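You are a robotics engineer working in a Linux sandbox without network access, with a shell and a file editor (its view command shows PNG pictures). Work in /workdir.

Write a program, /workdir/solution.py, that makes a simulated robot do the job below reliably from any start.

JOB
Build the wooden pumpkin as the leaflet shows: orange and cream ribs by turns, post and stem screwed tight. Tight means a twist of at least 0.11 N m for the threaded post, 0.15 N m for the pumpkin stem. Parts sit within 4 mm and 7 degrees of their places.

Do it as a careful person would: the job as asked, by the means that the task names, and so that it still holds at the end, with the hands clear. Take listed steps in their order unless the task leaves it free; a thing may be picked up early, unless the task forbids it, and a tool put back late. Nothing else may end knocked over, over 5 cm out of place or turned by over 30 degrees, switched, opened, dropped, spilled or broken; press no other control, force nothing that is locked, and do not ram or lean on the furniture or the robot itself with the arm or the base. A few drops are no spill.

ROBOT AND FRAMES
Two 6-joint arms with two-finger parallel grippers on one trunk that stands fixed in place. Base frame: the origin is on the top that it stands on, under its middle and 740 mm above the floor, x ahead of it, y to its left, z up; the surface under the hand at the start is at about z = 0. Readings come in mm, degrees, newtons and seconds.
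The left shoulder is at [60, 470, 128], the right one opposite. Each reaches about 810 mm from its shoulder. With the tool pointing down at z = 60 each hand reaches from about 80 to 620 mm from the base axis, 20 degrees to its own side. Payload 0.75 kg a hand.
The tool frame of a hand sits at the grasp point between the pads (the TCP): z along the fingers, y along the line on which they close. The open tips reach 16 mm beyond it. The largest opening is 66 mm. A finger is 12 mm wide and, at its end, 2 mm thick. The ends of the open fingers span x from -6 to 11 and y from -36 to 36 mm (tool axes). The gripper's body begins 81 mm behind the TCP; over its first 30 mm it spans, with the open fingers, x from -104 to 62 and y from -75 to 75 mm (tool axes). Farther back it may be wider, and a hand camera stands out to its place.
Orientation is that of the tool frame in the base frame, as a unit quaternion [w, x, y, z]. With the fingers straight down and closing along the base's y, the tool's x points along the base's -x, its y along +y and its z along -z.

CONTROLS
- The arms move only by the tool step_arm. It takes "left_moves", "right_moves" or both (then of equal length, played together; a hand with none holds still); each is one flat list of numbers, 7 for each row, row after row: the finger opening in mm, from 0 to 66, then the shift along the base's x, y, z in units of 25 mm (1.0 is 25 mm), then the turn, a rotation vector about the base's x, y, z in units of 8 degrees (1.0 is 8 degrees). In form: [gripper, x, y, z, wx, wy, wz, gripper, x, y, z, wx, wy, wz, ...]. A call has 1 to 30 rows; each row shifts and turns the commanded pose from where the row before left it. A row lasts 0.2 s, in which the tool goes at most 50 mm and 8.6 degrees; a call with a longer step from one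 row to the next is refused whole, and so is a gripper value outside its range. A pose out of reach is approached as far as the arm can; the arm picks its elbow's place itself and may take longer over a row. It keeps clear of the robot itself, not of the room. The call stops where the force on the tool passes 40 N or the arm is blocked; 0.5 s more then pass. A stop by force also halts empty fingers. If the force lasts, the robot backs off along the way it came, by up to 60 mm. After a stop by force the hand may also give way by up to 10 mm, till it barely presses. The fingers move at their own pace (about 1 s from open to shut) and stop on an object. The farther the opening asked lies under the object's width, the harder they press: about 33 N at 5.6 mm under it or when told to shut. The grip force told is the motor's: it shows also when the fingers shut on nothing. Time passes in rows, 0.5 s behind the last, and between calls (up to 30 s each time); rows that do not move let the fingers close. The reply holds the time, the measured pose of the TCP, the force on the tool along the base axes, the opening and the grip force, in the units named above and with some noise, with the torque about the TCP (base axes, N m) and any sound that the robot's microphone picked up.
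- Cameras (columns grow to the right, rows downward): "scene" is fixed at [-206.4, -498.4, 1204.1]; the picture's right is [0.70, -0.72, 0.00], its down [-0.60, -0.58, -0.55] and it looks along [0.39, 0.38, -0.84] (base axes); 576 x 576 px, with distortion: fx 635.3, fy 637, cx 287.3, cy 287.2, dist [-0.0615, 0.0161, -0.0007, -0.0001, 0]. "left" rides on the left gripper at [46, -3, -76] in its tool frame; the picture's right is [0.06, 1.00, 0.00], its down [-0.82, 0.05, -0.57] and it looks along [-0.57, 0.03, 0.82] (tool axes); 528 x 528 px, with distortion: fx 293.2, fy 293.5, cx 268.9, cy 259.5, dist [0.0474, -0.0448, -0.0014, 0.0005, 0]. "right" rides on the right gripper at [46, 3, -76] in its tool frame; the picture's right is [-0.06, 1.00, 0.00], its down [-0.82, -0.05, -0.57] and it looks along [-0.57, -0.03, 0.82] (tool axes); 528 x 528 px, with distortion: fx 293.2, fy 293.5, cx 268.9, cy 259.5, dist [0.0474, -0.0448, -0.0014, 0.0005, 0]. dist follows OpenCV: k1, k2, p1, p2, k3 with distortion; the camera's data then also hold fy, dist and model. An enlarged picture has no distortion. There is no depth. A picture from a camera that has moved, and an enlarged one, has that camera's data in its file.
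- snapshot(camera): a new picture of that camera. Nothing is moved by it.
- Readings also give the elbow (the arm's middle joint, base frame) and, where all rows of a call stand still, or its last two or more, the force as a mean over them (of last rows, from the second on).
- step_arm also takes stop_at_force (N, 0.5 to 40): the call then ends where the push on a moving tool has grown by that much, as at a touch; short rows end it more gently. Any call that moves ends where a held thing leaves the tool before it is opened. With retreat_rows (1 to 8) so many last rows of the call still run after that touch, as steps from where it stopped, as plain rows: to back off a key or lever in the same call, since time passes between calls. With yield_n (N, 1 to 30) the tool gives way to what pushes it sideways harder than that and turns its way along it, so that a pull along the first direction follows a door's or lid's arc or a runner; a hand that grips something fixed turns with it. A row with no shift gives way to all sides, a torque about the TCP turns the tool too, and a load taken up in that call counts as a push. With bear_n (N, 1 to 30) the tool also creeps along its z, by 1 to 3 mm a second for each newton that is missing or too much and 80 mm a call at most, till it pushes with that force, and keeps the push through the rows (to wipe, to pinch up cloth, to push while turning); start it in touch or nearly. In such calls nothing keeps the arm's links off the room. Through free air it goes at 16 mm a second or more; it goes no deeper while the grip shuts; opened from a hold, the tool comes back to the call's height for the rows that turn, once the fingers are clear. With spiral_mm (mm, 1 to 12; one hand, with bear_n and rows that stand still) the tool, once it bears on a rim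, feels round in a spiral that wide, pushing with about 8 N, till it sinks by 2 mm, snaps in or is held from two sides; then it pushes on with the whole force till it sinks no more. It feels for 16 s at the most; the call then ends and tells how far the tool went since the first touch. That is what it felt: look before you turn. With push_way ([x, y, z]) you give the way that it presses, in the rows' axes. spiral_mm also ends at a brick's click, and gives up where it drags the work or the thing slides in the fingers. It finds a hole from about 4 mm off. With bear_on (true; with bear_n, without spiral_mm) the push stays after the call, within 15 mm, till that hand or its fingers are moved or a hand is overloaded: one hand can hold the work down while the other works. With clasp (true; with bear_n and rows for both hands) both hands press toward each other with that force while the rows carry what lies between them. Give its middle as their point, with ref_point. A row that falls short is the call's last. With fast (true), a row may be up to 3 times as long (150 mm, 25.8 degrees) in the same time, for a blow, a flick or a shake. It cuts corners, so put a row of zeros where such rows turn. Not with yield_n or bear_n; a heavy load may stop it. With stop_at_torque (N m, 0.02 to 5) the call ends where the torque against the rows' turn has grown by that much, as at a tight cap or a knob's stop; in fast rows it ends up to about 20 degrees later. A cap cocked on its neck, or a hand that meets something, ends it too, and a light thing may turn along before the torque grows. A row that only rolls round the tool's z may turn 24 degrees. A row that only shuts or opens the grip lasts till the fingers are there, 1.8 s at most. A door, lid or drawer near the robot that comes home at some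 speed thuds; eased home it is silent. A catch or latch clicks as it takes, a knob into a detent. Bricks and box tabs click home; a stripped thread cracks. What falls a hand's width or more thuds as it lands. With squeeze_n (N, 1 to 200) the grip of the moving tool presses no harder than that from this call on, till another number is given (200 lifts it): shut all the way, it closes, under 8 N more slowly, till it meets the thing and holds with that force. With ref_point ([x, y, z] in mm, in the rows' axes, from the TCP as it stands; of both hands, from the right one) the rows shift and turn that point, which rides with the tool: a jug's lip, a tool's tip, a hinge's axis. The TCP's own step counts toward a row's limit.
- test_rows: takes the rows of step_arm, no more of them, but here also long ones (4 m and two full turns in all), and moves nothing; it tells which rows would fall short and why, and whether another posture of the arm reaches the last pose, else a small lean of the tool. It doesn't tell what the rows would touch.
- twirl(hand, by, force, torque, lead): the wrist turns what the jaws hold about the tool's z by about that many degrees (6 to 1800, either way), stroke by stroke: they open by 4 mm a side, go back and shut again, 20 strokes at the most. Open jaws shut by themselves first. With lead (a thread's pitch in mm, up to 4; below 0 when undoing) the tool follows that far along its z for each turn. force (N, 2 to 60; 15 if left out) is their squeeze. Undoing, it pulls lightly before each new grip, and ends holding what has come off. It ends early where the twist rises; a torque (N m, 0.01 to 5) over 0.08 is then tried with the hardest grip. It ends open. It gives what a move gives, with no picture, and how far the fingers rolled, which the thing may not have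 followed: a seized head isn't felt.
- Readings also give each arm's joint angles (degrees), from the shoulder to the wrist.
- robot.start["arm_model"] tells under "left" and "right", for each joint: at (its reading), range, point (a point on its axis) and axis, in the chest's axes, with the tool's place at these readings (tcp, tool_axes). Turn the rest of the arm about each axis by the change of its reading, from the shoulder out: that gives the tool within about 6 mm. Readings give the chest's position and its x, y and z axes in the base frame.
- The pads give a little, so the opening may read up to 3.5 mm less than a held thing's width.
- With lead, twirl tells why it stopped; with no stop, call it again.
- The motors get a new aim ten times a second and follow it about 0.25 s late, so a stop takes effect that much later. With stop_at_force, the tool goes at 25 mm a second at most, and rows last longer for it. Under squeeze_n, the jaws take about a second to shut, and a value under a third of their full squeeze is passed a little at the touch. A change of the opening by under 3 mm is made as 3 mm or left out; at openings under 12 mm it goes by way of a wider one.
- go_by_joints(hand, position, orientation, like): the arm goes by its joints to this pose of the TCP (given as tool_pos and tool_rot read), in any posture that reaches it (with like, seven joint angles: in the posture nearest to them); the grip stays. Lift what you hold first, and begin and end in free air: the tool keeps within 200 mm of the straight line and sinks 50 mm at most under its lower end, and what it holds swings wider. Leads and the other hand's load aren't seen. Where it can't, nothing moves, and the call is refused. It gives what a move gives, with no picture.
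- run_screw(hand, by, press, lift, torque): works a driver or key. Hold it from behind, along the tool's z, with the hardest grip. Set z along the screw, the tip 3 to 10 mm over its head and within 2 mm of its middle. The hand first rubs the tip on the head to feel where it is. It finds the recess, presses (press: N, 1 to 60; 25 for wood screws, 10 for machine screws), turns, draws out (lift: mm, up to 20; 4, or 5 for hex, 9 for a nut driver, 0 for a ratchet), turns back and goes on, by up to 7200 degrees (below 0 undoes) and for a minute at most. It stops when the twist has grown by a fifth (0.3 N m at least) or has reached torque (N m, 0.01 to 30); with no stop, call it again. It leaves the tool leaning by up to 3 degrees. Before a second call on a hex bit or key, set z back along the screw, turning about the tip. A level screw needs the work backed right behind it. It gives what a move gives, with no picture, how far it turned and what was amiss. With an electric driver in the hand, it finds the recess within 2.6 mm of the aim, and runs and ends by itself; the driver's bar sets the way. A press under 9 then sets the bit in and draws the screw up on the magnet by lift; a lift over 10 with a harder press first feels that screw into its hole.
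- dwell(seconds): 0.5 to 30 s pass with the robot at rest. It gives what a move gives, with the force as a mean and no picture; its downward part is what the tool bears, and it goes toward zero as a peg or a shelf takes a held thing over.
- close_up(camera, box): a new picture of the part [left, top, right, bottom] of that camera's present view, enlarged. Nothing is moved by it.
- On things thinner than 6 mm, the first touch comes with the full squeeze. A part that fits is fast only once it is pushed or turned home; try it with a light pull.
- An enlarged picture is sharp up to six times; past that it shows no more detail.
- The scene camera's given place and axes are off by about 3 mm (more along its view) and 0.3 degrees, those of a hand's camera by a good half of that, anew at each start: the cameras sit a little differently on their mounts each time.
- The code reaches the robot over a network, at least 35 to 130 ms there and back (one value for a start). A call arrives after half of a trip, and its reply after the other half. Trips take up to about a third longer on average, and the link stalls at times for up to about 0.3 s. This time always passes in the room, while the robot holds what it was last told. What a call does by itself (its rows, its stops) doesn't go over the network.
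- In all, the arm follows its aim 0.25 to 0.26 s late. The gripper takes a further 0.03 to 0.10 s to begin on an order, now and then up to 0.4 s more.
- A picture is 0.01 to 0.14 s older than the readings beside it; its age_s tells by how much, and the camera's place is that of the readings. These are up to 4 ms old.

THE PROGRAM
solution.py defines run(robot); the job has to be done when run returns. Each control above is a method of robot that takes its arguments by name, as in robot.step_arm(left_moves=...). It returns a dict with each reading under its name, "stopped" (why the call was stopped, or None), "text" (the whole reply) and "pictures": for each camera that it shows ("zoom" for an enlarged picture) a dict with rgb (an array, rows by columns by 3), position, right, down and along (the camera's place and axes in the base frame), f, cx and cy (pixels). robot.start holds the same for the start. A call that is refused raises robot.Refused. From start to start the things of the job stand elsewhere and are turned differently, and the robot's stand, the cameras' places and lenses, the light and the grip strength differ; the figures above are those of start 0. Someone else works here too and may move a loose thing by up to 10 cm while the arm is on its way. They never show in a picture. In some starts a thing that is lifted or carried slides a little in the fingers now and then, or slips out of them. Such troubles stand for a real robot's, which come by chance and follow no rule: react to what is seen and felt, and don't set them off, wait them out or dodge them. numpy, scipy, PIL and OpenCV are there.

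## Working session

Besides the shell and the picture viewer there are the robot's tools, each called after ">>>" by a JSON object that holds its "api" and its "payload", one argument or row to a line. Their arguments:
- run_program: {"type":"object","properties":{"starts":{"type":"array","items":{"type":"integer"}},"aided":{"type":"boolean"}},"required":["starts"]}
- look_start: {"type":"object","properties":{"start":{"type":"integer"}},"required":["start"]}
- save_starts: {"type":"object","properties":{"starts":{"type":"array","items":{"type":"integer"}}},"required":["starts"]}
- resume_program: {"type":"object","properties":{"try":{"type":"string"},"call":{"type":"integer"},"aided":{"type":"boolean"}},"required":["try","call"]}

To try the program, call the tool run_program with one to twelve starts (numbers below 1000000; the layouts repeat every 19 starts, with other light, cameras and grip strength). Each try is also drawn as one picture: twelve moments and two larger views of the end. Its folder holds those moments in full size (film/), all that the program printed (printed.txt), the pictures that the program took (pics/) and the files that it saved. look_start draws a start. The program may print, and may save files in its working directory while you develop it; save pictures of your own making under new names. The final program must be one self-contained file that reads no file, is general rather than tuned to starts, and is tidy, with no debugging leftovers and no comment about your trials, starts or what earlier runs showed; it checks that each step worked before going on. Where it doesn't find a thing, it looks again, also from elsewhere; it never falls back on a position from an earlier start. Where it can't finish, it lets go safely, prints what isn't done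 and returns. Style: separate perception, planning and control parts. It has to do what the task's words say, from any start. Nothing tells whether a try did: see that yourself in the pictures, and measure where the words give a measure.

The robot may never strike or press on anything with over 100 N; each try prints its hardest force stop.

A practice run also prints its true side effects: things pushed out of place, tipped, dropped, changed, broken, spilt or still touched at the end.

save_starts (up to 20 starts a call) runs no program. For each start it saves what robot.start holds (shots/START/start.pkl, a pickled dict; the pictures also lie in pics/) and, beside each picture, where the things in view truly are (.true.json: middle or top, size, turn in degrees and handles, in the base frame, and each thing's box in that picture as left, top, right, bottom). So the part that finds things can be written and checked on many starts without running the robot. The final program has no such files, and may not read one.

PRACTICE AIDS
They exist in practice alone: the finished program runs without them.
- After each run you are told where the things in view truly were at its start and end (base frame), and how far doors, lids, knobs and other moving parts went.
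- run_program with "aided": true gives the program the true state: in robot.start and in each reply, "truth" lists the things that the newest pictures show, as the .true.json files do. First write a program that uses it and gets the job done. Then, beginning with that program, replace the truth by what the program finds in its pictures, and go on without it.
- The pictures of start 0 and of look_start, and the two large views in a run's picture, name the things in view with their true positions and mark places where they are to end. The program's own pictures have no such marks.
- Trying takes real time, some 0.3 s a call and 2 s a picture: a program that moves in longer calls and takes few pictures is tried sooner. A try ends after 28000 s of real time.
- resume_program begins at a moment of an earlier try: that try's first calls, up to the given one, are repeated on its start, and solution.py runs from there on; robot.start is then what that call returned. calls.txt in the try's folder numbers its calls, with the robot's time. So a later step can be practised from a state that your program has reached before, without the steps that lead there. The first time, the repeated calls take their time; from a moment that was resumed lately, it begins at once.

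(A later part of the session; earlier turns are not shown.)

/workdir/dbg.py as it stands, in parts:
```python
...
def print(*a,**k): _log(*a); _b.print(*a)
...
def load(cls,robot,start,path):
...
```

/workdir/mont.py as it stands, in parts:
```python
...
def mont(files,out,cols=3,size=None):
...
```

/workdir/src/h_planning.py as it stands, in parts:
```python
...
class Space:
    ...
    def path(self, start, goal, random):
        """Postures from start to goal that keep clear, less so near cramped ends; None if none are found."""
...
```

>>> {"api": "run_program", "payload": {
  "starts": [2010,2011,2012,2013,2014,2015,2016,2017,2018,2019]
}}

```text
start 2010: the program ran to its end; ended at 1505 s after 1256 calls; force stops 0; side effects: none; picture: runs/081_start2010/film.png
truly, at the start (base frame, mm): round pumpkin base middle [262.0, -48.0, 19.0], turned -70.0 degrees; orange rib middle [487.0, 412.0, 78.0], turned 157.0 degrees; cream rib middle [452.0, 331.0, 78.0], turned 157.0 degrees; orange rib middle [469.0, 372.0, 78.0], turned 157.0 degrees; cream rib middle [519.0, -261.0, 78.0], turned 178.0 degrees; orange rib middle [520.0, -217.0, 78.0], turned 178.0 degrees; cream rib middle [435.0, 291.0, 78.0], turned 157.0 degrees; orange rib middle [517.0, -305.0, 78.0], turned 178.0 degrees; cream rib middle [515.0, -349.0, 78.0], turned 178.0 degrees; green crown middle [249.0, 149.0, 11.0], turned -99.0 degrees; wooden leaf middle [130.0, -311.0, 43.0], turned -158.0 degrees; wooden leaf middle [147.0, -352.0, 43.0], turned -158.0 degrees; threaded post middle [411.0, 253.0, 81.0], turned 67.0 degrees; pumpkin stem middle [185.0, -228.0, 22.0], turned 102.0 degrees; short rib rack middle [511.0, -283.0, 11.0], turned -92.0 degrees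; leaf block middle [160.0, -323.0, 11.0], turned -68.0 degrees
truly, at the end (base frame, mm): round pumpkin base middle [245.0, -61.0, 19.0], turned -72.0 degrees; orange rib middle [266.0, -120.0, 80.0], turned -72.0 degrees; cream rib middle [188.0, -34.0, 80.0], turned 153.0 degrees; orange rib middle [226.0, -1.0, 80.0], turned 108.0 degrees; cream rib middle [217.0, -117.0, 80.0], turned -117.0 degrees; orange rib middle [306.0, -43.0, 80.0], turned 18.0 degrees; cream rib middle [274.0, -4.0, 80.0], turned 63.0 degrees; orange rib middle [185.0, -81.0, 80.0], turned -162.0 degrees; cream rib middle [302.0, -89.0, 80.0], turned -26.0 degrees; green crown middle [245.0, -60.0, 153.0], turned -71.0 degrees; wooden leaf middle [259.0, -102.0, 184.0], turned -71.0 degrees; wooden leaf middle [231.0, -18.0, 184.0], turned 109.0 degrees; threaded post middle [245.0, -61.0, 99.0], turned -87.0 degrees; pumpkin stem middle [245.0, -61.0, 186.0], turned 85.0 degrees; leaf block middle [160.0, -324.0, 11.0], turned -68.0 degrees
The post is tight: it has borne a twist of 0.24 N m.
Trouble: the base is not where it was.
The stem is tight: it has borne a twist of 0.24 N m.
The pumpkin is built.

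start 2011: the program ran to its end; ended at 1587 s after 1261 calls; force stops 0; side effects: none; picture: runs/081_start2011/film.png
truly, at the start (base frame, mm): round pumpkin base middle [278.0, -58.0, 19.0], turned -108.0 degrees; orange rib middle [389.0, 409.0, 78.0], turned -170.0 degrees; cream rib middle [404.0, 323.0, 78.0], turned -170.0 degrees; orange rib middle [397.0, 366.0, 78.0], turned -170.0 degrees; cream rib middle [477.0, -346.0, 78.0], turned -158.0 degrees; orange rib middle [461.0, -305.0, 78.0], turned -158.0 degrees; cream rib middle [412.0, 280.0, 78.0], turned -170.0 degrees; orange rib middle [493.0, -387.0, 78.0], turned -158.0 degrees; cream rib middle [509.0, -428.0, 78.0], turned -158.0 degrees; green crown middle [234.0, 175.0, 11.0], turned -101.0 degrees; wooden leaf middle [283.0, -324.0, 43.0], turned -158.0 degrees; wooden leaf middle [300.0, -365.0, 43.0], turned -158.0 degrees; threaded post middle [414.0, 235.0, 81.0], turned 100.0 degrees; pumpkin stem middle [277.0, -226.0, 22.0], turned 116.0 degrees; short rib rack middle [479.0, -369.0, 11.0], turned -68.0 degrees; leaf block middle [313.0, -336.0, 11.0], turned -68.0 degrees
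truly, at the end (base frame, mm): round pumpkin base middle [279.0, -57.0, 19.0], turned -108.0 degrees; orange rib middle [298.0, 4.0, 80.0], turned 72.0 degrees; cream rib middle [307.0, -113.0, 80.0], turned -63.0 degrees; orange rib middle [218.0, -37.0, 80.0], turned 162.0 degrees; cream rib middle [335.0, -28.0, 80.0], turned 28.0 degrees; orange rib middle [259.0, -117.0, 80.0], turned -108.0 degrees; cream rib middle [249.0, 0.0, 80.0], turned 117.0 degrees; orange rib middle [339.0, -74.0, 80.0], turned -18.0 degrees; cream rib middle [222.0, -86.0, 80.0], turned -153.0 degrees; green crown middle [278.0, -56.0, 153.0], turned -19.0 degrees; wooden leaf middle [320.0, -72.0, 184.0], turned -19.0 degrees; wooden leaf middle [236.0, -43.0, 184.0], turned 161.0 degrees; threaded post middle [279.0, -57.0, 99.0], turned 58.0 degrees; pumpkin stem middle [279.0, -57.0, 186.0], turned 136.0 degrees; leaf block middle [312.0, -337.0, 11.0], turned -69.0 degrees; short rib rack middle [476.0, -369.0, 11.0], turned -68.0 degrees
The post is tight: it has borne a twist of 0.22 N m.
The stem is tight: it has borne a twist of 0.23 N m.
The pumpkin is built.

start 2012: the program ran to its end; ended at 1460 s after 1183 calls; force stops 0; side effects: none; picture: runs/081_start2012/film.png
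truly, at the start (base frame, mm): round pumpkin base middle [258.0, -1.0, 19.0], turned -123.0 degrees; orange rib middle [484.0, 471.0, 78.0], turned 174.0 degrees; cream rib middle [475.0, 383.0, 78.0], turned 174.0 degrees; orange rib middle [480.0, 427.0, 78.0], turned 174.0 degrees; cream rib middle [506.0, -329.0, 78.0], turned -157.0 degrees; orange rib middle [489.0, -289.0, 78.0], turned -157.0 degrees; cream rib middle [471.0, 339.0, 78.0], turned 174.0 degrees; orange rib middle [523.0, -370.0, 78.0], turned -157.0 degrees; cream rib middle [540.0, -411.0, 78.0], turned -157.0 degrees; green crown middle [318.0, 236.0, 11.0], turned -111.0 degrees; wooden leaf middle [181.0, -233.0, 43.0], turned -149.0 degrees; wooden leaf middle [204.0, -271.0, 43.0], turned -149.0 degrees; threaded post middle [460.0, 296.0, 81.0], turned 84.0 degrees; pumpkin stem middle [345.0, -178.0, 22.0], turned 95.0 degrees; short rib rack middle [508.0, -352.0, 11.0], turned -67.0 degrees; long rib rack middle [469.0, 384.0, 11.0], turned -96.0 degrees
truly, at the end (base frame, mm): round pumpkin base middle [259.0, -1.0, 19.0], turned -124.0 degrees; orange rib middle [247.0, 61.0, 80.0], turned 101.0 degrees; cream rib middle [208.0, 37.0, 80.0], turned 146.0 degrees; orange rib middle [321.0, 12.0, 80.0], turned 11.0 degrees; cream rib middle [224.0, -53.0, 80.0], turned -124.0 degrees; orange rib middle [272.0, -63.0, 80.0], turned -79.0 degrees; cream rib middle [295.0, 52.0, 80.0], turned 56.0 degrees; orange rib middle [197.0, -13.0, 80.0], turned -169.0 degrees; cream rib middle [312.0, -36.0, 80.0], turned -34.0 degrees; green crown middle [259.0, 0.0, 153.0], turned -79.0 degrees; wooden leaf middle [267.0, -43.0, 184.0], turned -79.0 degrees; wooden leaf middle [250.0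, 43.0, 184.0], turned 101.0 degrees; threaded post middle [259.0, -1.0, 99.0], turned 131.0 degrees; pumpkin stem middle [259.0, -1.0, 186.0], turned 135.0 degrees; long rib rack middle [467.0, 384.0, 11.0], turned -95.0 degrees; leaf block middle [213.0, -243.0, 11.0], turned -59.0 degrees
The post is tight: it has borne a twist of 0.23 N m.
The stem is tight: it has borne a twist of 0.23 N m.
The pumpkin is built.

start 2013: the program ran to its end; ended at 1424 s after 1185 calls; force stops 0; side effects: none; picture: runs/081_start2013/film.png
truly, at the start (base frame, mm): round pumpkin base middle [188.0, 44.0, 19.0], turned -106.0 degrees; orange rib middle [400.0, 390.0, 78.0], turned -167.0 degrees; cream rib middle [420.0, 304.0, 78.0], turned -167.0 degrees; orange rib middle [410.0, 347.0, 78.0], turned -167.0 degrees; cream rib middle [423.0, -301.0, 78.0], turned 146.0 degrees; orange rib middle [448.0, -265.0, 78.0], turned 146.0 degrees; cream rib middle [430.0, 261.0, 78.0], turned -167.0 degrees; orange rib middle [398.0, -337.0, 78.0], turned 146.0 degrees; cream rib middle [373.0, -373.0, 78.0], turned 146.0 degrees; green crown middle [156.0, 246.0, 11.0], turned -118.0 degrees; wooden leaf middle [152.0, -240.0, 43.0], turned -165.0 degrees; wooden leaf middle [163.0, -283.0, 43.0], turned -165.0 degrees; threaded post middle [434.0, 217.0, 81.0], turned 103.0 degrees; pumpkin stem middle [226.0, -137.0, 22.0], turned 91.0 degrees; short rib rack middle [405.0, -315.0, 11.0], turned -124.0 degrees; leaf block middle [180.0, -255.0, 11.0], turned -75.0 degrees
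truly, at the end (base frame, mm): round pumpkin base middle [188.0, 43.0, 19.0], turned -106.0 degrees; orange rib middle [157.0, 98.0, 80.0], turned 120.0 degrees; cream rib middle [127.0, 60.0, 80.0], turned 165.0 degrees; orange rib middle [244.0, 74.0, 80.0], turned 29.0 degrees; cream rib middle [171.0, -18.0, 80.0], turned -105.0 degrees; orange rib middle [219.0, -12.0, 80.0], turned -61.0 degrees; cream rib middle [203.0, 104.0, 80.0], turned 74.0 degrees; orange rib middle [133.0, 12.0, 80.0], turned -150.0 degrees; cream rib middle [249.0, 26.0, 80.0], turned -15.0 degrees; green crown middle [189.0, 43.0, 153.0], turned -63.0 degrees; wooden leaf middle [208.0, 3.0, 184.0], turned -63.0 degrees; wooden leaf middle [168.0, 82.0, 184.0], turned 117.0 degrees; threaded post middle [188.0, 43.0, 99.0], turned 180.0 degrees; pumpkin stem middle [188.0, 43.0, 186.0], turned 62.0 degrees; short rib rack middle [403.0, -316.0, 11.0], turned -125.0 degrees; long rib rack middle [409.0, 304.0, 11.0], turned -76.0 degrees
The post is tight: it has borne a twist of 0.24 N m.
The stem is tight: it has borne a twist of 0.23 N m.
The pumpkin is built.

start 2014: the program ran to its end; ended at 1513 s after 1225 calls; force stops 0; side effects: none; picture: runs/081_start2014/film.png
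truly, at the start (base frame, mm): round pumpkin base middle [248.0, -5.0, 19.0], turned -89.0 degrees; orange rib middle [401.0, 407.0, 78.0], turned -145.0 degrees; cream rib middle [452.0, 335.0, 78.0], turned -145.0 degrees; orange rib middle [427.0, 371.0, 78.0], turned -145.0 degrees; cream rib middle [417.0, -289.0, 78.0], turned 154.0 degrees; orange rib middle [436.0, -250.0, 78.0], turned 154.0 degrees; cream rib middle [477.0, 299.0, 78.0], turned -145.0 degrees; orange rib middle [397.0, -328.0, 78.0], turned 154.0 degrees; cream rib middle [378.0, -368.0, 78.0], turned 154.0 degrees; green crown middle [294.0, 163.0, 11.0], turned -92.0 degrees; wooden leaf middle [97.0, -290.0, 43.0], turned -174.0 degrees; wooden leaf middle [101.0, -334.0, 43.0], turned -174.0 degrees; threaded post middle [497.0, 259.0, 81.0], turned 125.0 degrees; pumpkin stem middle [159.0, -142.0, 22.0], turned 103.0 degrees; short rib rack middle [401.0, -306.0, 11.0], turned -116.0 degrees; long rib rack middle [446.0, 331.0, 11.0], turned -55.0 degrees
truly, at the end (base frame, mm): round pumpkin base middle [251.0, -7.0, 19.0], turned -92.0 degrees; orange rib middle [208.0, 40.0, 80.0], turned 133.0 degrees; cream rib middle [314.0, -9.0, 80.0], turned -2.0 degrees; orange rib middle [296.0, 38.0, 80.0], turned 43.0 degrees; cream rib middle [249.0, -70.0, 80.0], turned -92.0 degrees; orange rib middle [204.0, -50.0, 80.0], turned -137.0 degrees; cream rib middle [253.0, 57.0, 80.0], turned 87.0 degrees; orange rib middle [294.0, -53.0, 80.0], turned -47.0 degrees; cream rib middle [187.0, -5.0, 80.0], turned 178.0 degrees; green crown middle [250.0, -7.0, 153.0], turned -47.0 degrees; wooden leaf middle [220.0, 25.0, 184.0], turned 133.0 degrees; wooden leaf middle [280.0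, -39.0, 184.0], turned -47.0 degrees; threaded post middle [251.0, -7.0, 99.0], turned 164.0 degrees; pumpkin stem middle [251.0, -7.0, 186.0], turned 95.0 degrees; leaf pane middle [280.0, -939.0, 66.0], turned 0.0 degrees; leaf pane middle [280.0, -987.0, 66.0], turned 0.0 degrees
The post is tight: it has borne a twist of 0.22 N m.
The stem is tight: it has borne a twist of 0.21 N m.
The pumpkin is built.

start 2015: the program ran to its end; ended at 1513 s after 1182 calls; force stops 0; side effects: none; picture: runs/081_start2015/film.png
truly, at the start (base frame, mm): round pumpkin base middle [252.0, -18.0, 19.0], turned -87.0 degrees; orange rib middle [427.0, 394.0, 78.0], turned 163.0 degrees; cream rib middle [402.0, 310.0, 78.0], turned 163.0 degrees; orange rib middle [414.0, 352.0, 78.0], turned 163.0 degrees; cream rib middle [450.0, -313.0, 78.0], turned 143.0 degrees; orange rib middle [477.0, -278.0, 78.0], turned 143.0 degrees; cream rib middle [389.0, 268.0, 78.0], turned 163.0 degrees; orange rib middle [424.0, -348.0, 78.0], turned 143.0 degrees; cream rib middle [397.0, -383.0, 78.0], turned 143.0 degrees; green crown middle [158.0, 149.0, 11.0], turned -96.0 degrees; wooden leaf middle [149.0, -188.0, 43.0], turned -178.0 degrees; wooden leaf middle [151.0, -232.0, 43.0], turned -178.0 degrees; threaded post middle [370.0, 228.0, 81.0], turned 73.0 degrees; pumpkin stem middle [327.0, -186.0, 22.0], turned 73.0 degrees; long rib rack middle [396.0, 312.0, 11.0], turned -107.0 degrees; leaf block middle [173.0, -210.0, 11.0], turned -88.0 degrees
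truly, at the end (base frame, mm): round pumpkin base middle [255.0, -24.0, 19.0], turned -92.0 degrees; orange rib middle [258.0, 40.0, 80.0], turned 88.0 degrees; cream rib middle [212.0, 23.0, 80.0], turned 133.0 degrees; orange rib middle [192.0, -22.0, 80.0], turned 178.0 degrees; cream rib middle [209.0, -67.0, 80.0], turned -137.0 degrees; orange rib middle [319.0, -26.0, 80.0], turned -2.0 degrees; cream rib middle [301.0, 20.0, 80.0], turned 43.0 degrees; orange rib middle [253.0, -87.0, 80.0], turned -92.0 degrees; cream rib middle [299.0, -70.0, 80.0], turned -47.0 degrees; green crown middle [256.0, -24.0, 153.0], turned -1.0 degrees; wooden leaf middle [212.0, -23.0, 184.0], turned 179.0 degrees; wooden leaf middle [300.0, -24.0, 184.0], turned -1.0 degrees; threaded post middle [255.0, -24.0, 99.0], turned 164.0 degrees; pumpkin stem middle [255.0, -24.0, 186.0], turned 63.0 degrees; short rib rack middle [429.0, -328.0, 11.0], turned -127.0 degrees; long rib rack middle [392.0, 313.0, 11.0], turned -106.0 degrees
The post is tight: it has borne a twist of 0.22 N m.
The stem is tight: it has borne a twist of 0.23 N m.
The pumpkin is built.

start 2016: the program ran to its end; ended at 1392 s after 1186 calls; force stops 0; side effects: none; picture: runs/081_start2016/film.png
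truly, at the start (base frame, mm): round pumpkin base middle [260.0, -64.0, 19.0], turned -83.0 degrees; orange rib middle [414.0, 403.0, 78.0], turned 149.0 degrees; cream rib middle [368.0, 327.0, 78.0], turned 149.0 degrees; orange rib middle [391.0, 365.0, 78.0], turned 149.0 degrees; cream rib middle [500.0, -279.0, 78.0], turned -143.0 degrees; orange rib middle [474.0, -243.0, 78.0], turned -143.0 degrees; cream rib middle [346.0, 289.0, 78.0], turned 149.0 degrees; orange rib middle [526.0, -314.0, 78.0], turned -143.0 degrees; cream rib middle [553.0, -349.0, 78.0], turned -143.0 degrees; green crown middle [232.0, 92.0, 11.0], turned -92.0 degrees; wooden leaf middle [182.0, -272.0, 43.0], turned -161.0 degrees; wooden leaf middle [197.0, -314.0, 43.0], turned -161.0 degrees; threaded post middle [318.0, 255.0, 81.0], turned 59.0 degrees; pumpkin stem middle [335.0, -230.0, 22.0], turned 70.0 degrees; short rib rack middle [508.0, -300.0, 11.0], turned -53.0 degrees; long rib rack middle [363.0, 330.0, 11.0], turned -121.0 degrees
truly, at the end (base frame, mm): round pumpkin base middle [260.0, -64.0, 19.0], turned -83.0 degrees; orange rib middle [210.0, -24.0, 80.0], turned 142.0 degrees; cream rib middle [267.0, -126.0, 80.0], turned -83.0 degrees; orange rib middle [299.0, -14.0, 80.0], turned 51.0 degrees; cream rib middle [196.0, -71.0, 80.0], turned -174.0 degrees; orange rib middle [220.0, -113.0, 80.0], turned -128.0 degrees; cream rib middle [252.0, -1.0, 80.0], turned 97.0 degrees; orange rib middle [309.0, -103.0, 80.0], turned -38.0 degrees; cream rib middle [322.0, -56.0, 80.0], turned 6.0 degrees; green crown middle [259.0, -63.0, 153.0], turned -40.0 degrees; wooden leaf middle [293.0, -92.0, 184.0], turned -40.0 degrees; wooden leaf middle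 [225.0, -35.0, 184.0], turned 140.0 degrees; threaded post middle [260.0, -64.0, 99.0], turned -97.0 degrees; pumpkin stem middle [260.0, -64.0, 186.0], turned 82.0 degrees; leaf pane middle [330.0, -989.0, 66.0], turned 0.0 degrees; leaf pane middle [330.0, -1037.0, 66.0], turned 0.0 degrees
The post is tight: it has borne a twist of 0.24 N m.
The stem is tight: it has borne a twist of 0.21 N m.
The pumpkin is built.

start 2017: the program ran to its end; ended at 1426 s after 1197 calls; force stops 0; side effects: none; picture: runs/081_start2017/film.png
truly, at the start (base frame, mm): round pumpkin base middle [241.0, -21.0, 19.0], turned -103.0 degrees; orange rib middle [259.0, 379.0, 78.0], turned -144.0 degrees; cream rib middle [311.0, 307.0, 78.0], turned -144.0 degrees; orange rib middle [285.0, 343.0, 78.0], turned -144.0 degrees; cream rib middle [372.0, -285.0, 78.0], turned 173.0 degrees; orange rib middle [378.0, -242.0, 78.0], turned 173.0 degrees; cream rib middle [337.0, 272.0, 78.0], turned -144.0 degrees; orange rib middle [367.0, -329.0, 78.0], turned 173.0 degrees; cream rib middle [361.0, -373.0, 78.0], turned 173.0 degrees; green crown middle [250.0, 140.0, 11.0], turned -90.0 degrees; wooden leaf middle [192.0, -281.0, 43.0], turned -172.0 degrees; wooden leaf middle [198.0, -324.0, 43.0], turned -172.0 degrees; threaded post middle [357.0, 232.0, 81.0], turned 126.0 degrees; pumpkin stem middle [209.0, -186.0, 22.0], turned 104.0 degrees; long rib rack middle [306.0, 304.0, 11.0], turned -54.0 degrees; short rib rack middle [363.0, -306.0, 11.0], turned -97.0 degrees
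truly, at the end (base frame, mm): round pumpkin base middle [242.0, -21.0, 19.0], turned -103.0 degrees; orange rib middle [208.0, 32.0, 80.0], turned 122.0 degrees; cream rib middle [180.0, -7.0, 80.0], turned 168.0 degrees; orange rib middle [295.0, 13.0, 80.0], turned 32.0 degrees; cream rib middle [304.0, -35.0, 80.0], turned -13.0 degrees; orange rib middle [275.0, -74.0, 80.0], turned -58.0 degrees; cream rib middle [255.0, 41.0, 80.0], turned 77.0 degrees; orange rib middle [188.0, -55.0, 80.0], turned -148.0 degrees; cream rib middle [228.0, -83.0, 80.0], turned -102.0 degrees; green crown middle [242.0, -22.0, 153.0], turned -56.0 degrees; wooden leaf middle [266.0, -59.0, 184.0], turned -56.0 degrees; wooden leaf middle [217.0, 15.0, 184.0], turned 124.0 degrees; threaded post middle [242.0, -21.0, 99.0], turned -178.0 degrees; pumpkin stem middle [242.0, -21.0, 186.0], turned 101.0 degrees; leaf block middle [218.0, -301.0, 11.0], turned -82.0 degrees; short rib rack middle [361.0, -307.0, 11.0], turned -97.0 degrees
The post is tight: it has borne a twist of 0.22 N m.
The stem is tight: it has borne a twist of 0.25 N m.
The pumpkin is built.

start 2018: the program ran to its end; ended at 1532 s after 1252 calls; force stops 0; side effects: none; picture: runs/081_start2018/film.png
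truly, at the start (base frame, mm): round pumpkin base middle [226.0, -47.0, 19.0], turned -63.0 degrees; orange rib middle [405.0, 426.0, 78.0], turned 164.0 degrees; cream rib middle [381.0, 341.0, 78.0], turned 164.0 degrees; orange rib middle [393.0, 383.0, 78.0], turned 164.0 degrees; cream rib middle [474.0, -237.0, 78.0], turned -168.0 degrees; orange rib middle [465.0, -194.0, 78.0], turned -168.0 degrees; cream rib middle [369.0, 298.0, 78.0], turned 164.0 degrees; orange rib middle [483.0, -280.0, 78.0], turned -168.0 degrees; cream rib middle [492.0, -324.0, 78.0], turned -168.0 degrees; green crown middle [303.0, 141.0, 11.0], turned -120.0 degrees; wooden leaf middle [113.0, -254.0, 43.0], turned 180.0 degrees; wooden leaf middle [113.0, -298.0, 43.0], turned 180.0 degrees; threaded post middle [351.0, 258.0, 81.0], turned 74.0 degrees; pumpkin stem middle [214.0, -215.0, 22.0], turned 63.0 degrees; short rib rack middle [472.0, -260.0, 11.0], turned -78.0 degrees; long rib rack middle [375.0, 343.0, 11.0], turned -106.0 degrees
truly, at the end (base frame, mm): round pumpkin base middle [229.0, -45.0, 19.0], turned -63.0 degrees; orange rib middle [248.0, 15.0, 80.0], turned 72.0 degrees; cream rib middle [200.0, 11.0, 80.0], turned 117.0 degrees; orange rib middle [210.0, -106.0, 80.0], turned -108.0 degrees; cream rib middle [259.0, -102.0, 80.0], turned -63.0 degrees; orange rib middle [169.0, -26.0, 80.0], turned 162.0 degrees; cream rib middle [285.0, -16.0, 80.0], turned 27.0 degrees; orange rib middle [290.0, -65.0, 80.0], turned -18.0 degrees; cream rib middle [173.0, -75.0, 80.0], turned -153.0 degrees; green crown middle [229.0, -45.0, 153.0], turned 159.0 degrees; wooden leaf middle [187.0, -30.0, 184.0], turned 159.0 degrees; wooden leaf middle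 [270.0, -61.0, 184.0], turned -21.0 degrees; threaded post middle [229.0, -45.0, 99.0], turned 178.0 degrees; pumpkin stem middle [229.0, -45.0, 186.0], turned 99.0 degrees; leaf pane middle [280.0, -939.0, 66.0], turned 0.0 degrees; leaf pane middle [280.0, -987.0, 66.0], turned 0.0 degrees
The post is tight: it has borne a twist of 0.22 N m.
The stem is tight: it has borne a twist of 0.24 N m.
The pumpkin is built.

start 2019: the program ran to its end; ended at 1538 s after 1249 calls; force stops 0; side effects: none; picture: runs/081_start2019/film.png
truly, at the start (base frame, mm): round pumpkin base middle [212.0, -77.0, 19.0], turned -94.0 degrees; orange rib middle [431.0, 369.0, 78.0], turned 160.0 degrees; cream rib middle [401.0, 286.0, 78.0], turned 160.0 degrees; orange rib middle [416.0, 328.0, 78.0], turned 160.0 degrees; cream rib middle [517.0, -249.0, 78.0], turned 165.0 degrees; orange rib middle [528.0, -207.0, 78.0], turned 165.0 degrees; cream rib middle [386.0, 245.0, 78.0], turned 160.0 degrees; orange rib middle [506.0, -292.0, 78.0], turned 165.0 degrees; cream rib middle [495.0, -335.0, 78.0], turned 165.0 degrees; green crown middle [195.0, 122.0, 11.0], turned -92.0 degrees; wooden leaf middle [273.0, -322.0, 43.0], turned 149.0 degrees; wooden leaf middle [250.0, -360.0, 43.0], turned 149.0 degrees; threaded post middle [365.0, 206.0, 81.0], turned 70.0 degrees; pumpkin stem middle [229.0, -223.0, 22.0], turned 116.0 degrees; long rib rack middle [395.0, 289.0, 11.0], turned -110.0 degrees; short rib rack middle [505.0, -269.0, 11.0], turned -105.0 degrees
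truly, at the end (base frame, mm): round pumpkin base middle [213.0, -76.0, 19.0], turned -94.0 degrees; orange rib middle [261.0, -35.0, 80.0], turned 41.0 degrees; cream rib middle [208.0, -139.0, 80.0], turned -95.0 degrees; orange rib middle [165.0, -118.0, 80.0], turned -139.0 degrees; cream rib middle [276.0, -81.0, 80.0], turned -4.0 degrees; orange rib middle [254.0, -125.0, 80.0], turned -49.0 degrees; cream rib middle [218.0, -13.0, 80.0], turned 86.0 degrees; orange rib middle [172.0, -28.0, 80.0], turned 130.0 degrees; cream rib middle [150.0, -72.0, 80.0], turned 176.0 degrees; green crown middle [213.0, -77.0, 153.0], turned -47.0 degrees; wooden leaf middle [243.0, -109.0, 184.0], turned -47.0 degrees; wooden leaf middle [183.0, -45.0, 184.0], turned 133.0 degrees; threaded post middle [213.0, -76.0, 99.0], turned -155.0 degrees; pumpkin stem middle [213.0, -76.0, 186.0], turned -168.0 degrees; leaf pane middle [280.0, -939.0, 66.0], turned 0.0 degrees; leaf pane middle [280.0, -987.0, 66.0], turned 0.0 degrees
The post is tight: it has borne a twist of 0.22 N m.
The stem is tight: it has borne a twist of 0.32 N m.
The pumpkin is built.
```

```bash
cd /workdir; ls runs/081_start2010 runs/081_start2010/film; ls runs/081_start2010/pics | wc -l; cat runs/081_start2010/printed.txt; head -5 runs/081_start2010/calls.txt | cut -c1-300; cat rep2.sh
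```

```text
runs/081_start2010:
calls.txt
film
film.png
pics
printed.txt
solution.py

runs/081_start2010/film:
00_0s.png
01_50s.png
02_96s.png
03_157s.png
04_250s.png
05_383s.png
06_533s.png
07_730s.png
08_854s.png
09_1054s.png
10_1231s.png
11_1505s.png
712
The post is tight: it has borne a twist of 0.24 N m.
Trouble: the base is not where it was.
The stem is tight: it has borne a twist of 0.24 N m.
The pumpkin is built.
1 0.8 s go_by_joints
2 5.9 s step_arm
3 6.6 s go_by_joints
4 9.8 s step_arm
5 9.9 s snapshot
#!/bin/bash
for d in runs/$1_*; do echo "== $d"; grep -E "SKEW|^Trouble|hand_over|STOPPED|ERROR|may not" $d/log.txt | grep -v "TROUBLE in" | sed -E 's/ +[0-9]+s cpu *[0-9]+\]/]/; s/Trouble: the //; s/ (left|right) hand//' | cut -c1-70 | tr '\n' ';'; echo; done
```

View /workdir/runs/081_start2010/film.png

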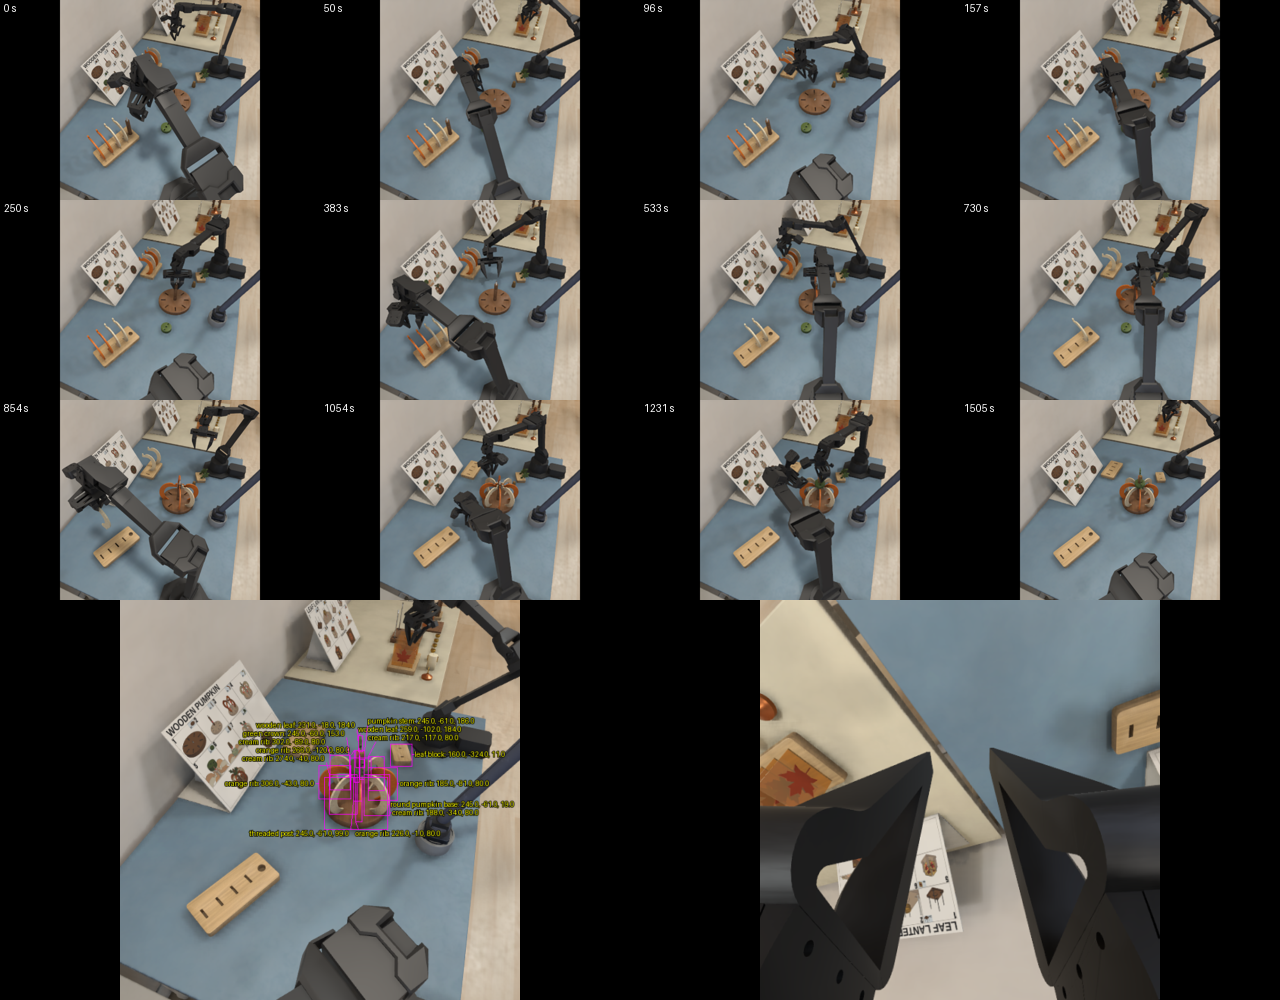

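```bash
cd /workdir; ls runs/081_start2010/pics | head -20; ls runs/081_start2010/pics | tail -5; grep -n "snapshot" runs/081_start2010/calls.txt | tr '\n' ';'; cat mont.py; cat runs/081_start2010/pics/$(ls runs/081_start2010/pics | grep json | sed -n 40p)
```

```text
000_left.json
000_left.png
000_right.json
000_right.png
000_scene.json
000_scene.png
006_scene.json
006_scene.png
007_scene.json
007_scene.png
008_zoom.json
008_zoom.png
010_zoom.json
010_zoom.png
011_zoom.json
011_zoom.png
013_zoom.json
013_zoom.png
014_zoom.json
014_zoom.png
994_zoom.png
998_zoom.json
998_zoom.png
999_zoom.json
999_zoom.png
5:5 9.9 s snapshot;6:6 10.0 s snapshot;15:15 37.2 s snapshot;17:17 43.3 s snapshot;19:19 46.6 s snapshot;21:21 50.0 s snapshot;23:23 56.1 s snapshot;26:26 64.1 s snapshot;30:30 78.9 s snapshot;32:32 84.9 s snapshot;34:34 89.4 s snapshot;37:37 101.6 s snapshot;40:40 113.1 s snapshot;42:42 118.7 s snapshot;679:679 843.5 s snapshot;683:683 853.5 s snapshot;686:686 854.0 s snapshot;import sys, numpy as np
from PIL import Image
def mont(files,out,cols=3,size=None):
    ims=[Image.open(f).convert('RGB') if isinstance(f,str) else Image.fromarray(f) for f in files]
    if size is None: size=max(max(i.size) for i in ims)
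    rows=(len(ims)+cols-1)//cols
    M=Image.new('RGB',(cols*size,rows*size))
    for k,i in enumerate(ims):
        s=size/max(i.size)
        M.paste(i.resize((int(i.size[0]*s),int(i.size[1]*s)),Image.LANCZOS),((k%cols)*size,(k//cols)*size))
    M.save(out)
if __name__=='__main__':
    mont(sys.argv[4:],sys.argv[1],int(sys.argv[2]),int(sys.argv[3]) or None)
{"position": [365.1, 129.9, 270.2], "right": [0.8627, -0.505, -0.0238], "down": [0.0569, 0.0502, 0.9971], "along": [-0.5024, -0.8616, 0.0721], "f": 1083.8, "cx": 279.0, "cy": 746.1, "age_s": 0.12}
```

```bash
cd /workdir; sed -n 610,690p runs/081_start2010/calls.txt | tr '\n' ';'; echo; python3 - <<'E'
import glob,json,os
from mont import mont
fs=sorted(glob.glob('runs/081_start2010/pics/*.png'),key=lambda f:int(os.path.basename(f).split('_')[0]))
sel=[f for f in fs if 625<=int(os.path.basename(f).split('_')[0])<=690]
for f in sel:
    j=json.load(open(f[:-3]+'json')); print(os.path.basename(f),j['position'])
mont(sel[:30],'m.png',6,260)
E
```

```text
610 776.0 s step_arm;611 776.0 s close_up;612 776.1 s close_up;613 776.2 s close_up;614 777.6 s step_arm;615 778.6 s step_arm;616 779.5 s step_arm;617 780.5 s step_arm;618 781.5 s step_arm;619 782.4 s step_arm;620 783.4 s step_arm;621 783.5 s close_up;622 783.5 s close_up;623 783.6 s close_up;624 785.0 s step_arm;625 786.0 s step_arm;626 787.0 s step_arm;627 787.9 s step_arm;628 788.9 s step_arm;629 789.9 s step_arm;630 790.8 s step_arm;631 792.4 s step_arm;632 793.4 s step_arm;633 794.4 s step_arm;634 795.3 s step_arm;635 795.4 s close_up;636 795.5 s close_up;637 795.6 s close_up;638 797.0 s step_arm;639 798.0 s step_arm;640 798.9 s step_arm;641 799.9 s step_arm;642 800.9 s step_arm;643 801.8 s step_arm;644 802.8 s step_arm;645 803.8 s step_arm;646 804.7 s step_arm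;647 805.7 s step_arm;648 806.7 s step_arm;649 807.6 s step_arm;650 808.6 s step_arm;651 809.6 s step_arm;652 810.5 s step_arm;653 811.5 s step_arm;654 812.5 s step_arm;655 813.4 s step_arm;656 814.4 s step_arm;657 815.4 s step_arm;658 816.4 s step_arm;659 817.3 s step_arm;660 818.3 s step_arm;661 819.2 s step_arm;662 820.2 s step_arm;663 821.2 s step_arm;664 822.5 s step_arm;665 823.5 s step_arm;666 824.5 s step_arm;667 825.5 s step_arm;668 825.6 s close_up;669 825.7 s close_up;670 825.7 s close_up;671 831.5 s step_arm;672 836.3 s step_arm;673 842.5 s step_arm;674 842.6 s close_up;675 842.9 s close_up;676 843.0 s close_up;677 843.2 s close_up;678 843.4 s close_up;679 843.5 s snapshot;680 847.4 s close_up;681 848.2 s close_up;682 853.4 s step_arm;683 853.5 s snapshot;684 853.8 s close_up;685 853.8 s close_up;686 854.0 s snapshot;687 858.8 s close_up;688 858.9 s close_up;689 863.3 s step_arm;690 867.3 s step_arm;
625_zoom.png [184.0, 0.7, 232.6]
626_zoom.png [200.4, -232.5, 124.2]
630_zoom.png [104.5, 646.7, 808.9]
631_zoom.png [191.2, -1.3, 272.4]
632_zoom.png [200.3, -232.5, 124.0]
634_zoom.png [317.8, 245.1, 226.0]
636_zoom.png [375.7, 328.1, 245.7]
650_zoom.png [104.5, 646.7, 808.9]
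651_zoom.png [381.4, 326.7, 240.0]
655_zoom.png [104.5, 646.7, 808.9]
656_zoom.png [319.4, 65.4, 236.4]
657_zoom.png [404.5, -164.8, 129.1]
660_zoom.png [104.5, 646.7, 808.9]
661_zoom.png [320.5, 66.6, 242.0]
662_zoom.png [404.8, -164.7, 129.0]
670_zoom.png [104.5, 646.7, 808.9]
671_zoom.png [322.7, 67.2, 230.1]
672_zoom.png [405.9, -164.7, 128.8]
684_zoom.png [104.5, 646.7, 808.9]
685_zoom.png [318.7, 58.7, 235.8]
686_zoom.png [406.4, -164.6, 128.7]
```

View /workdir/m.png

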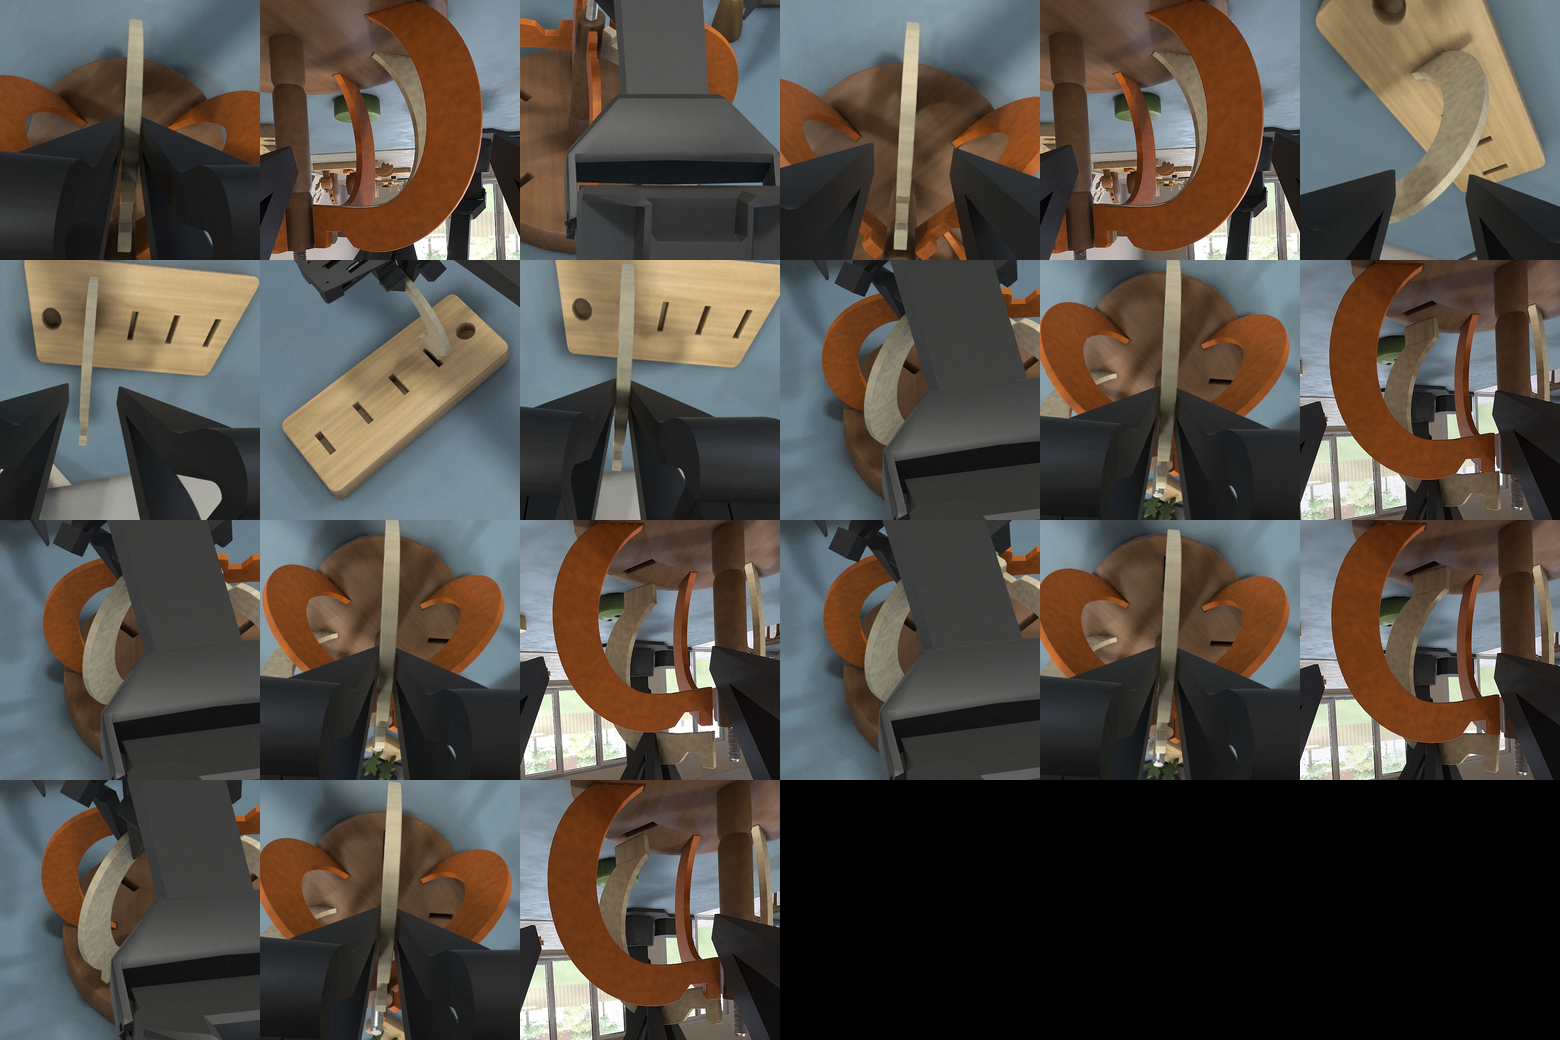

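```bash
cd /workdir; python3 - <<'E'
import glob,json,os
from mont import mont
fs=sorted(glob.glob('runs/081_start2010/pics/*.png'),key=lambda f:int(os.path.basename(f).split('_')[0]))
sel=[f for f in fs if 670<=int(os.path.basename(f).split('_')[0])<=722]
for f in sel:
    j=json.load(open(f[:-3]+'json')); print(os.path.basename(f),j['position'],j['f'])
mont(sel[:9],'m.png',3,480)
E
```

```text
670_zoom.png [104.5, 646.7, 808.9] 3008.9
671_zoom.png [322.7, 67.2, 230.1] 389.7
672_zoom.png [405.9, -164.7, 128.8] 542.8
684_zoom.png [104.5, 646.7, 808.9] 3008.9
685_zoom.png [318.7, 58.7, 235.8] 392.6
686_zoom.png [406.4, -164.6, 128.7] 544.9
718_zoom.png [104.5, 646.7, 808.9] 3008.9
719_zoom.png [318.6, 65.9, 232.9] 387.2
720_zoom.png [406.9, -165.0, 127.9] 544.3
```

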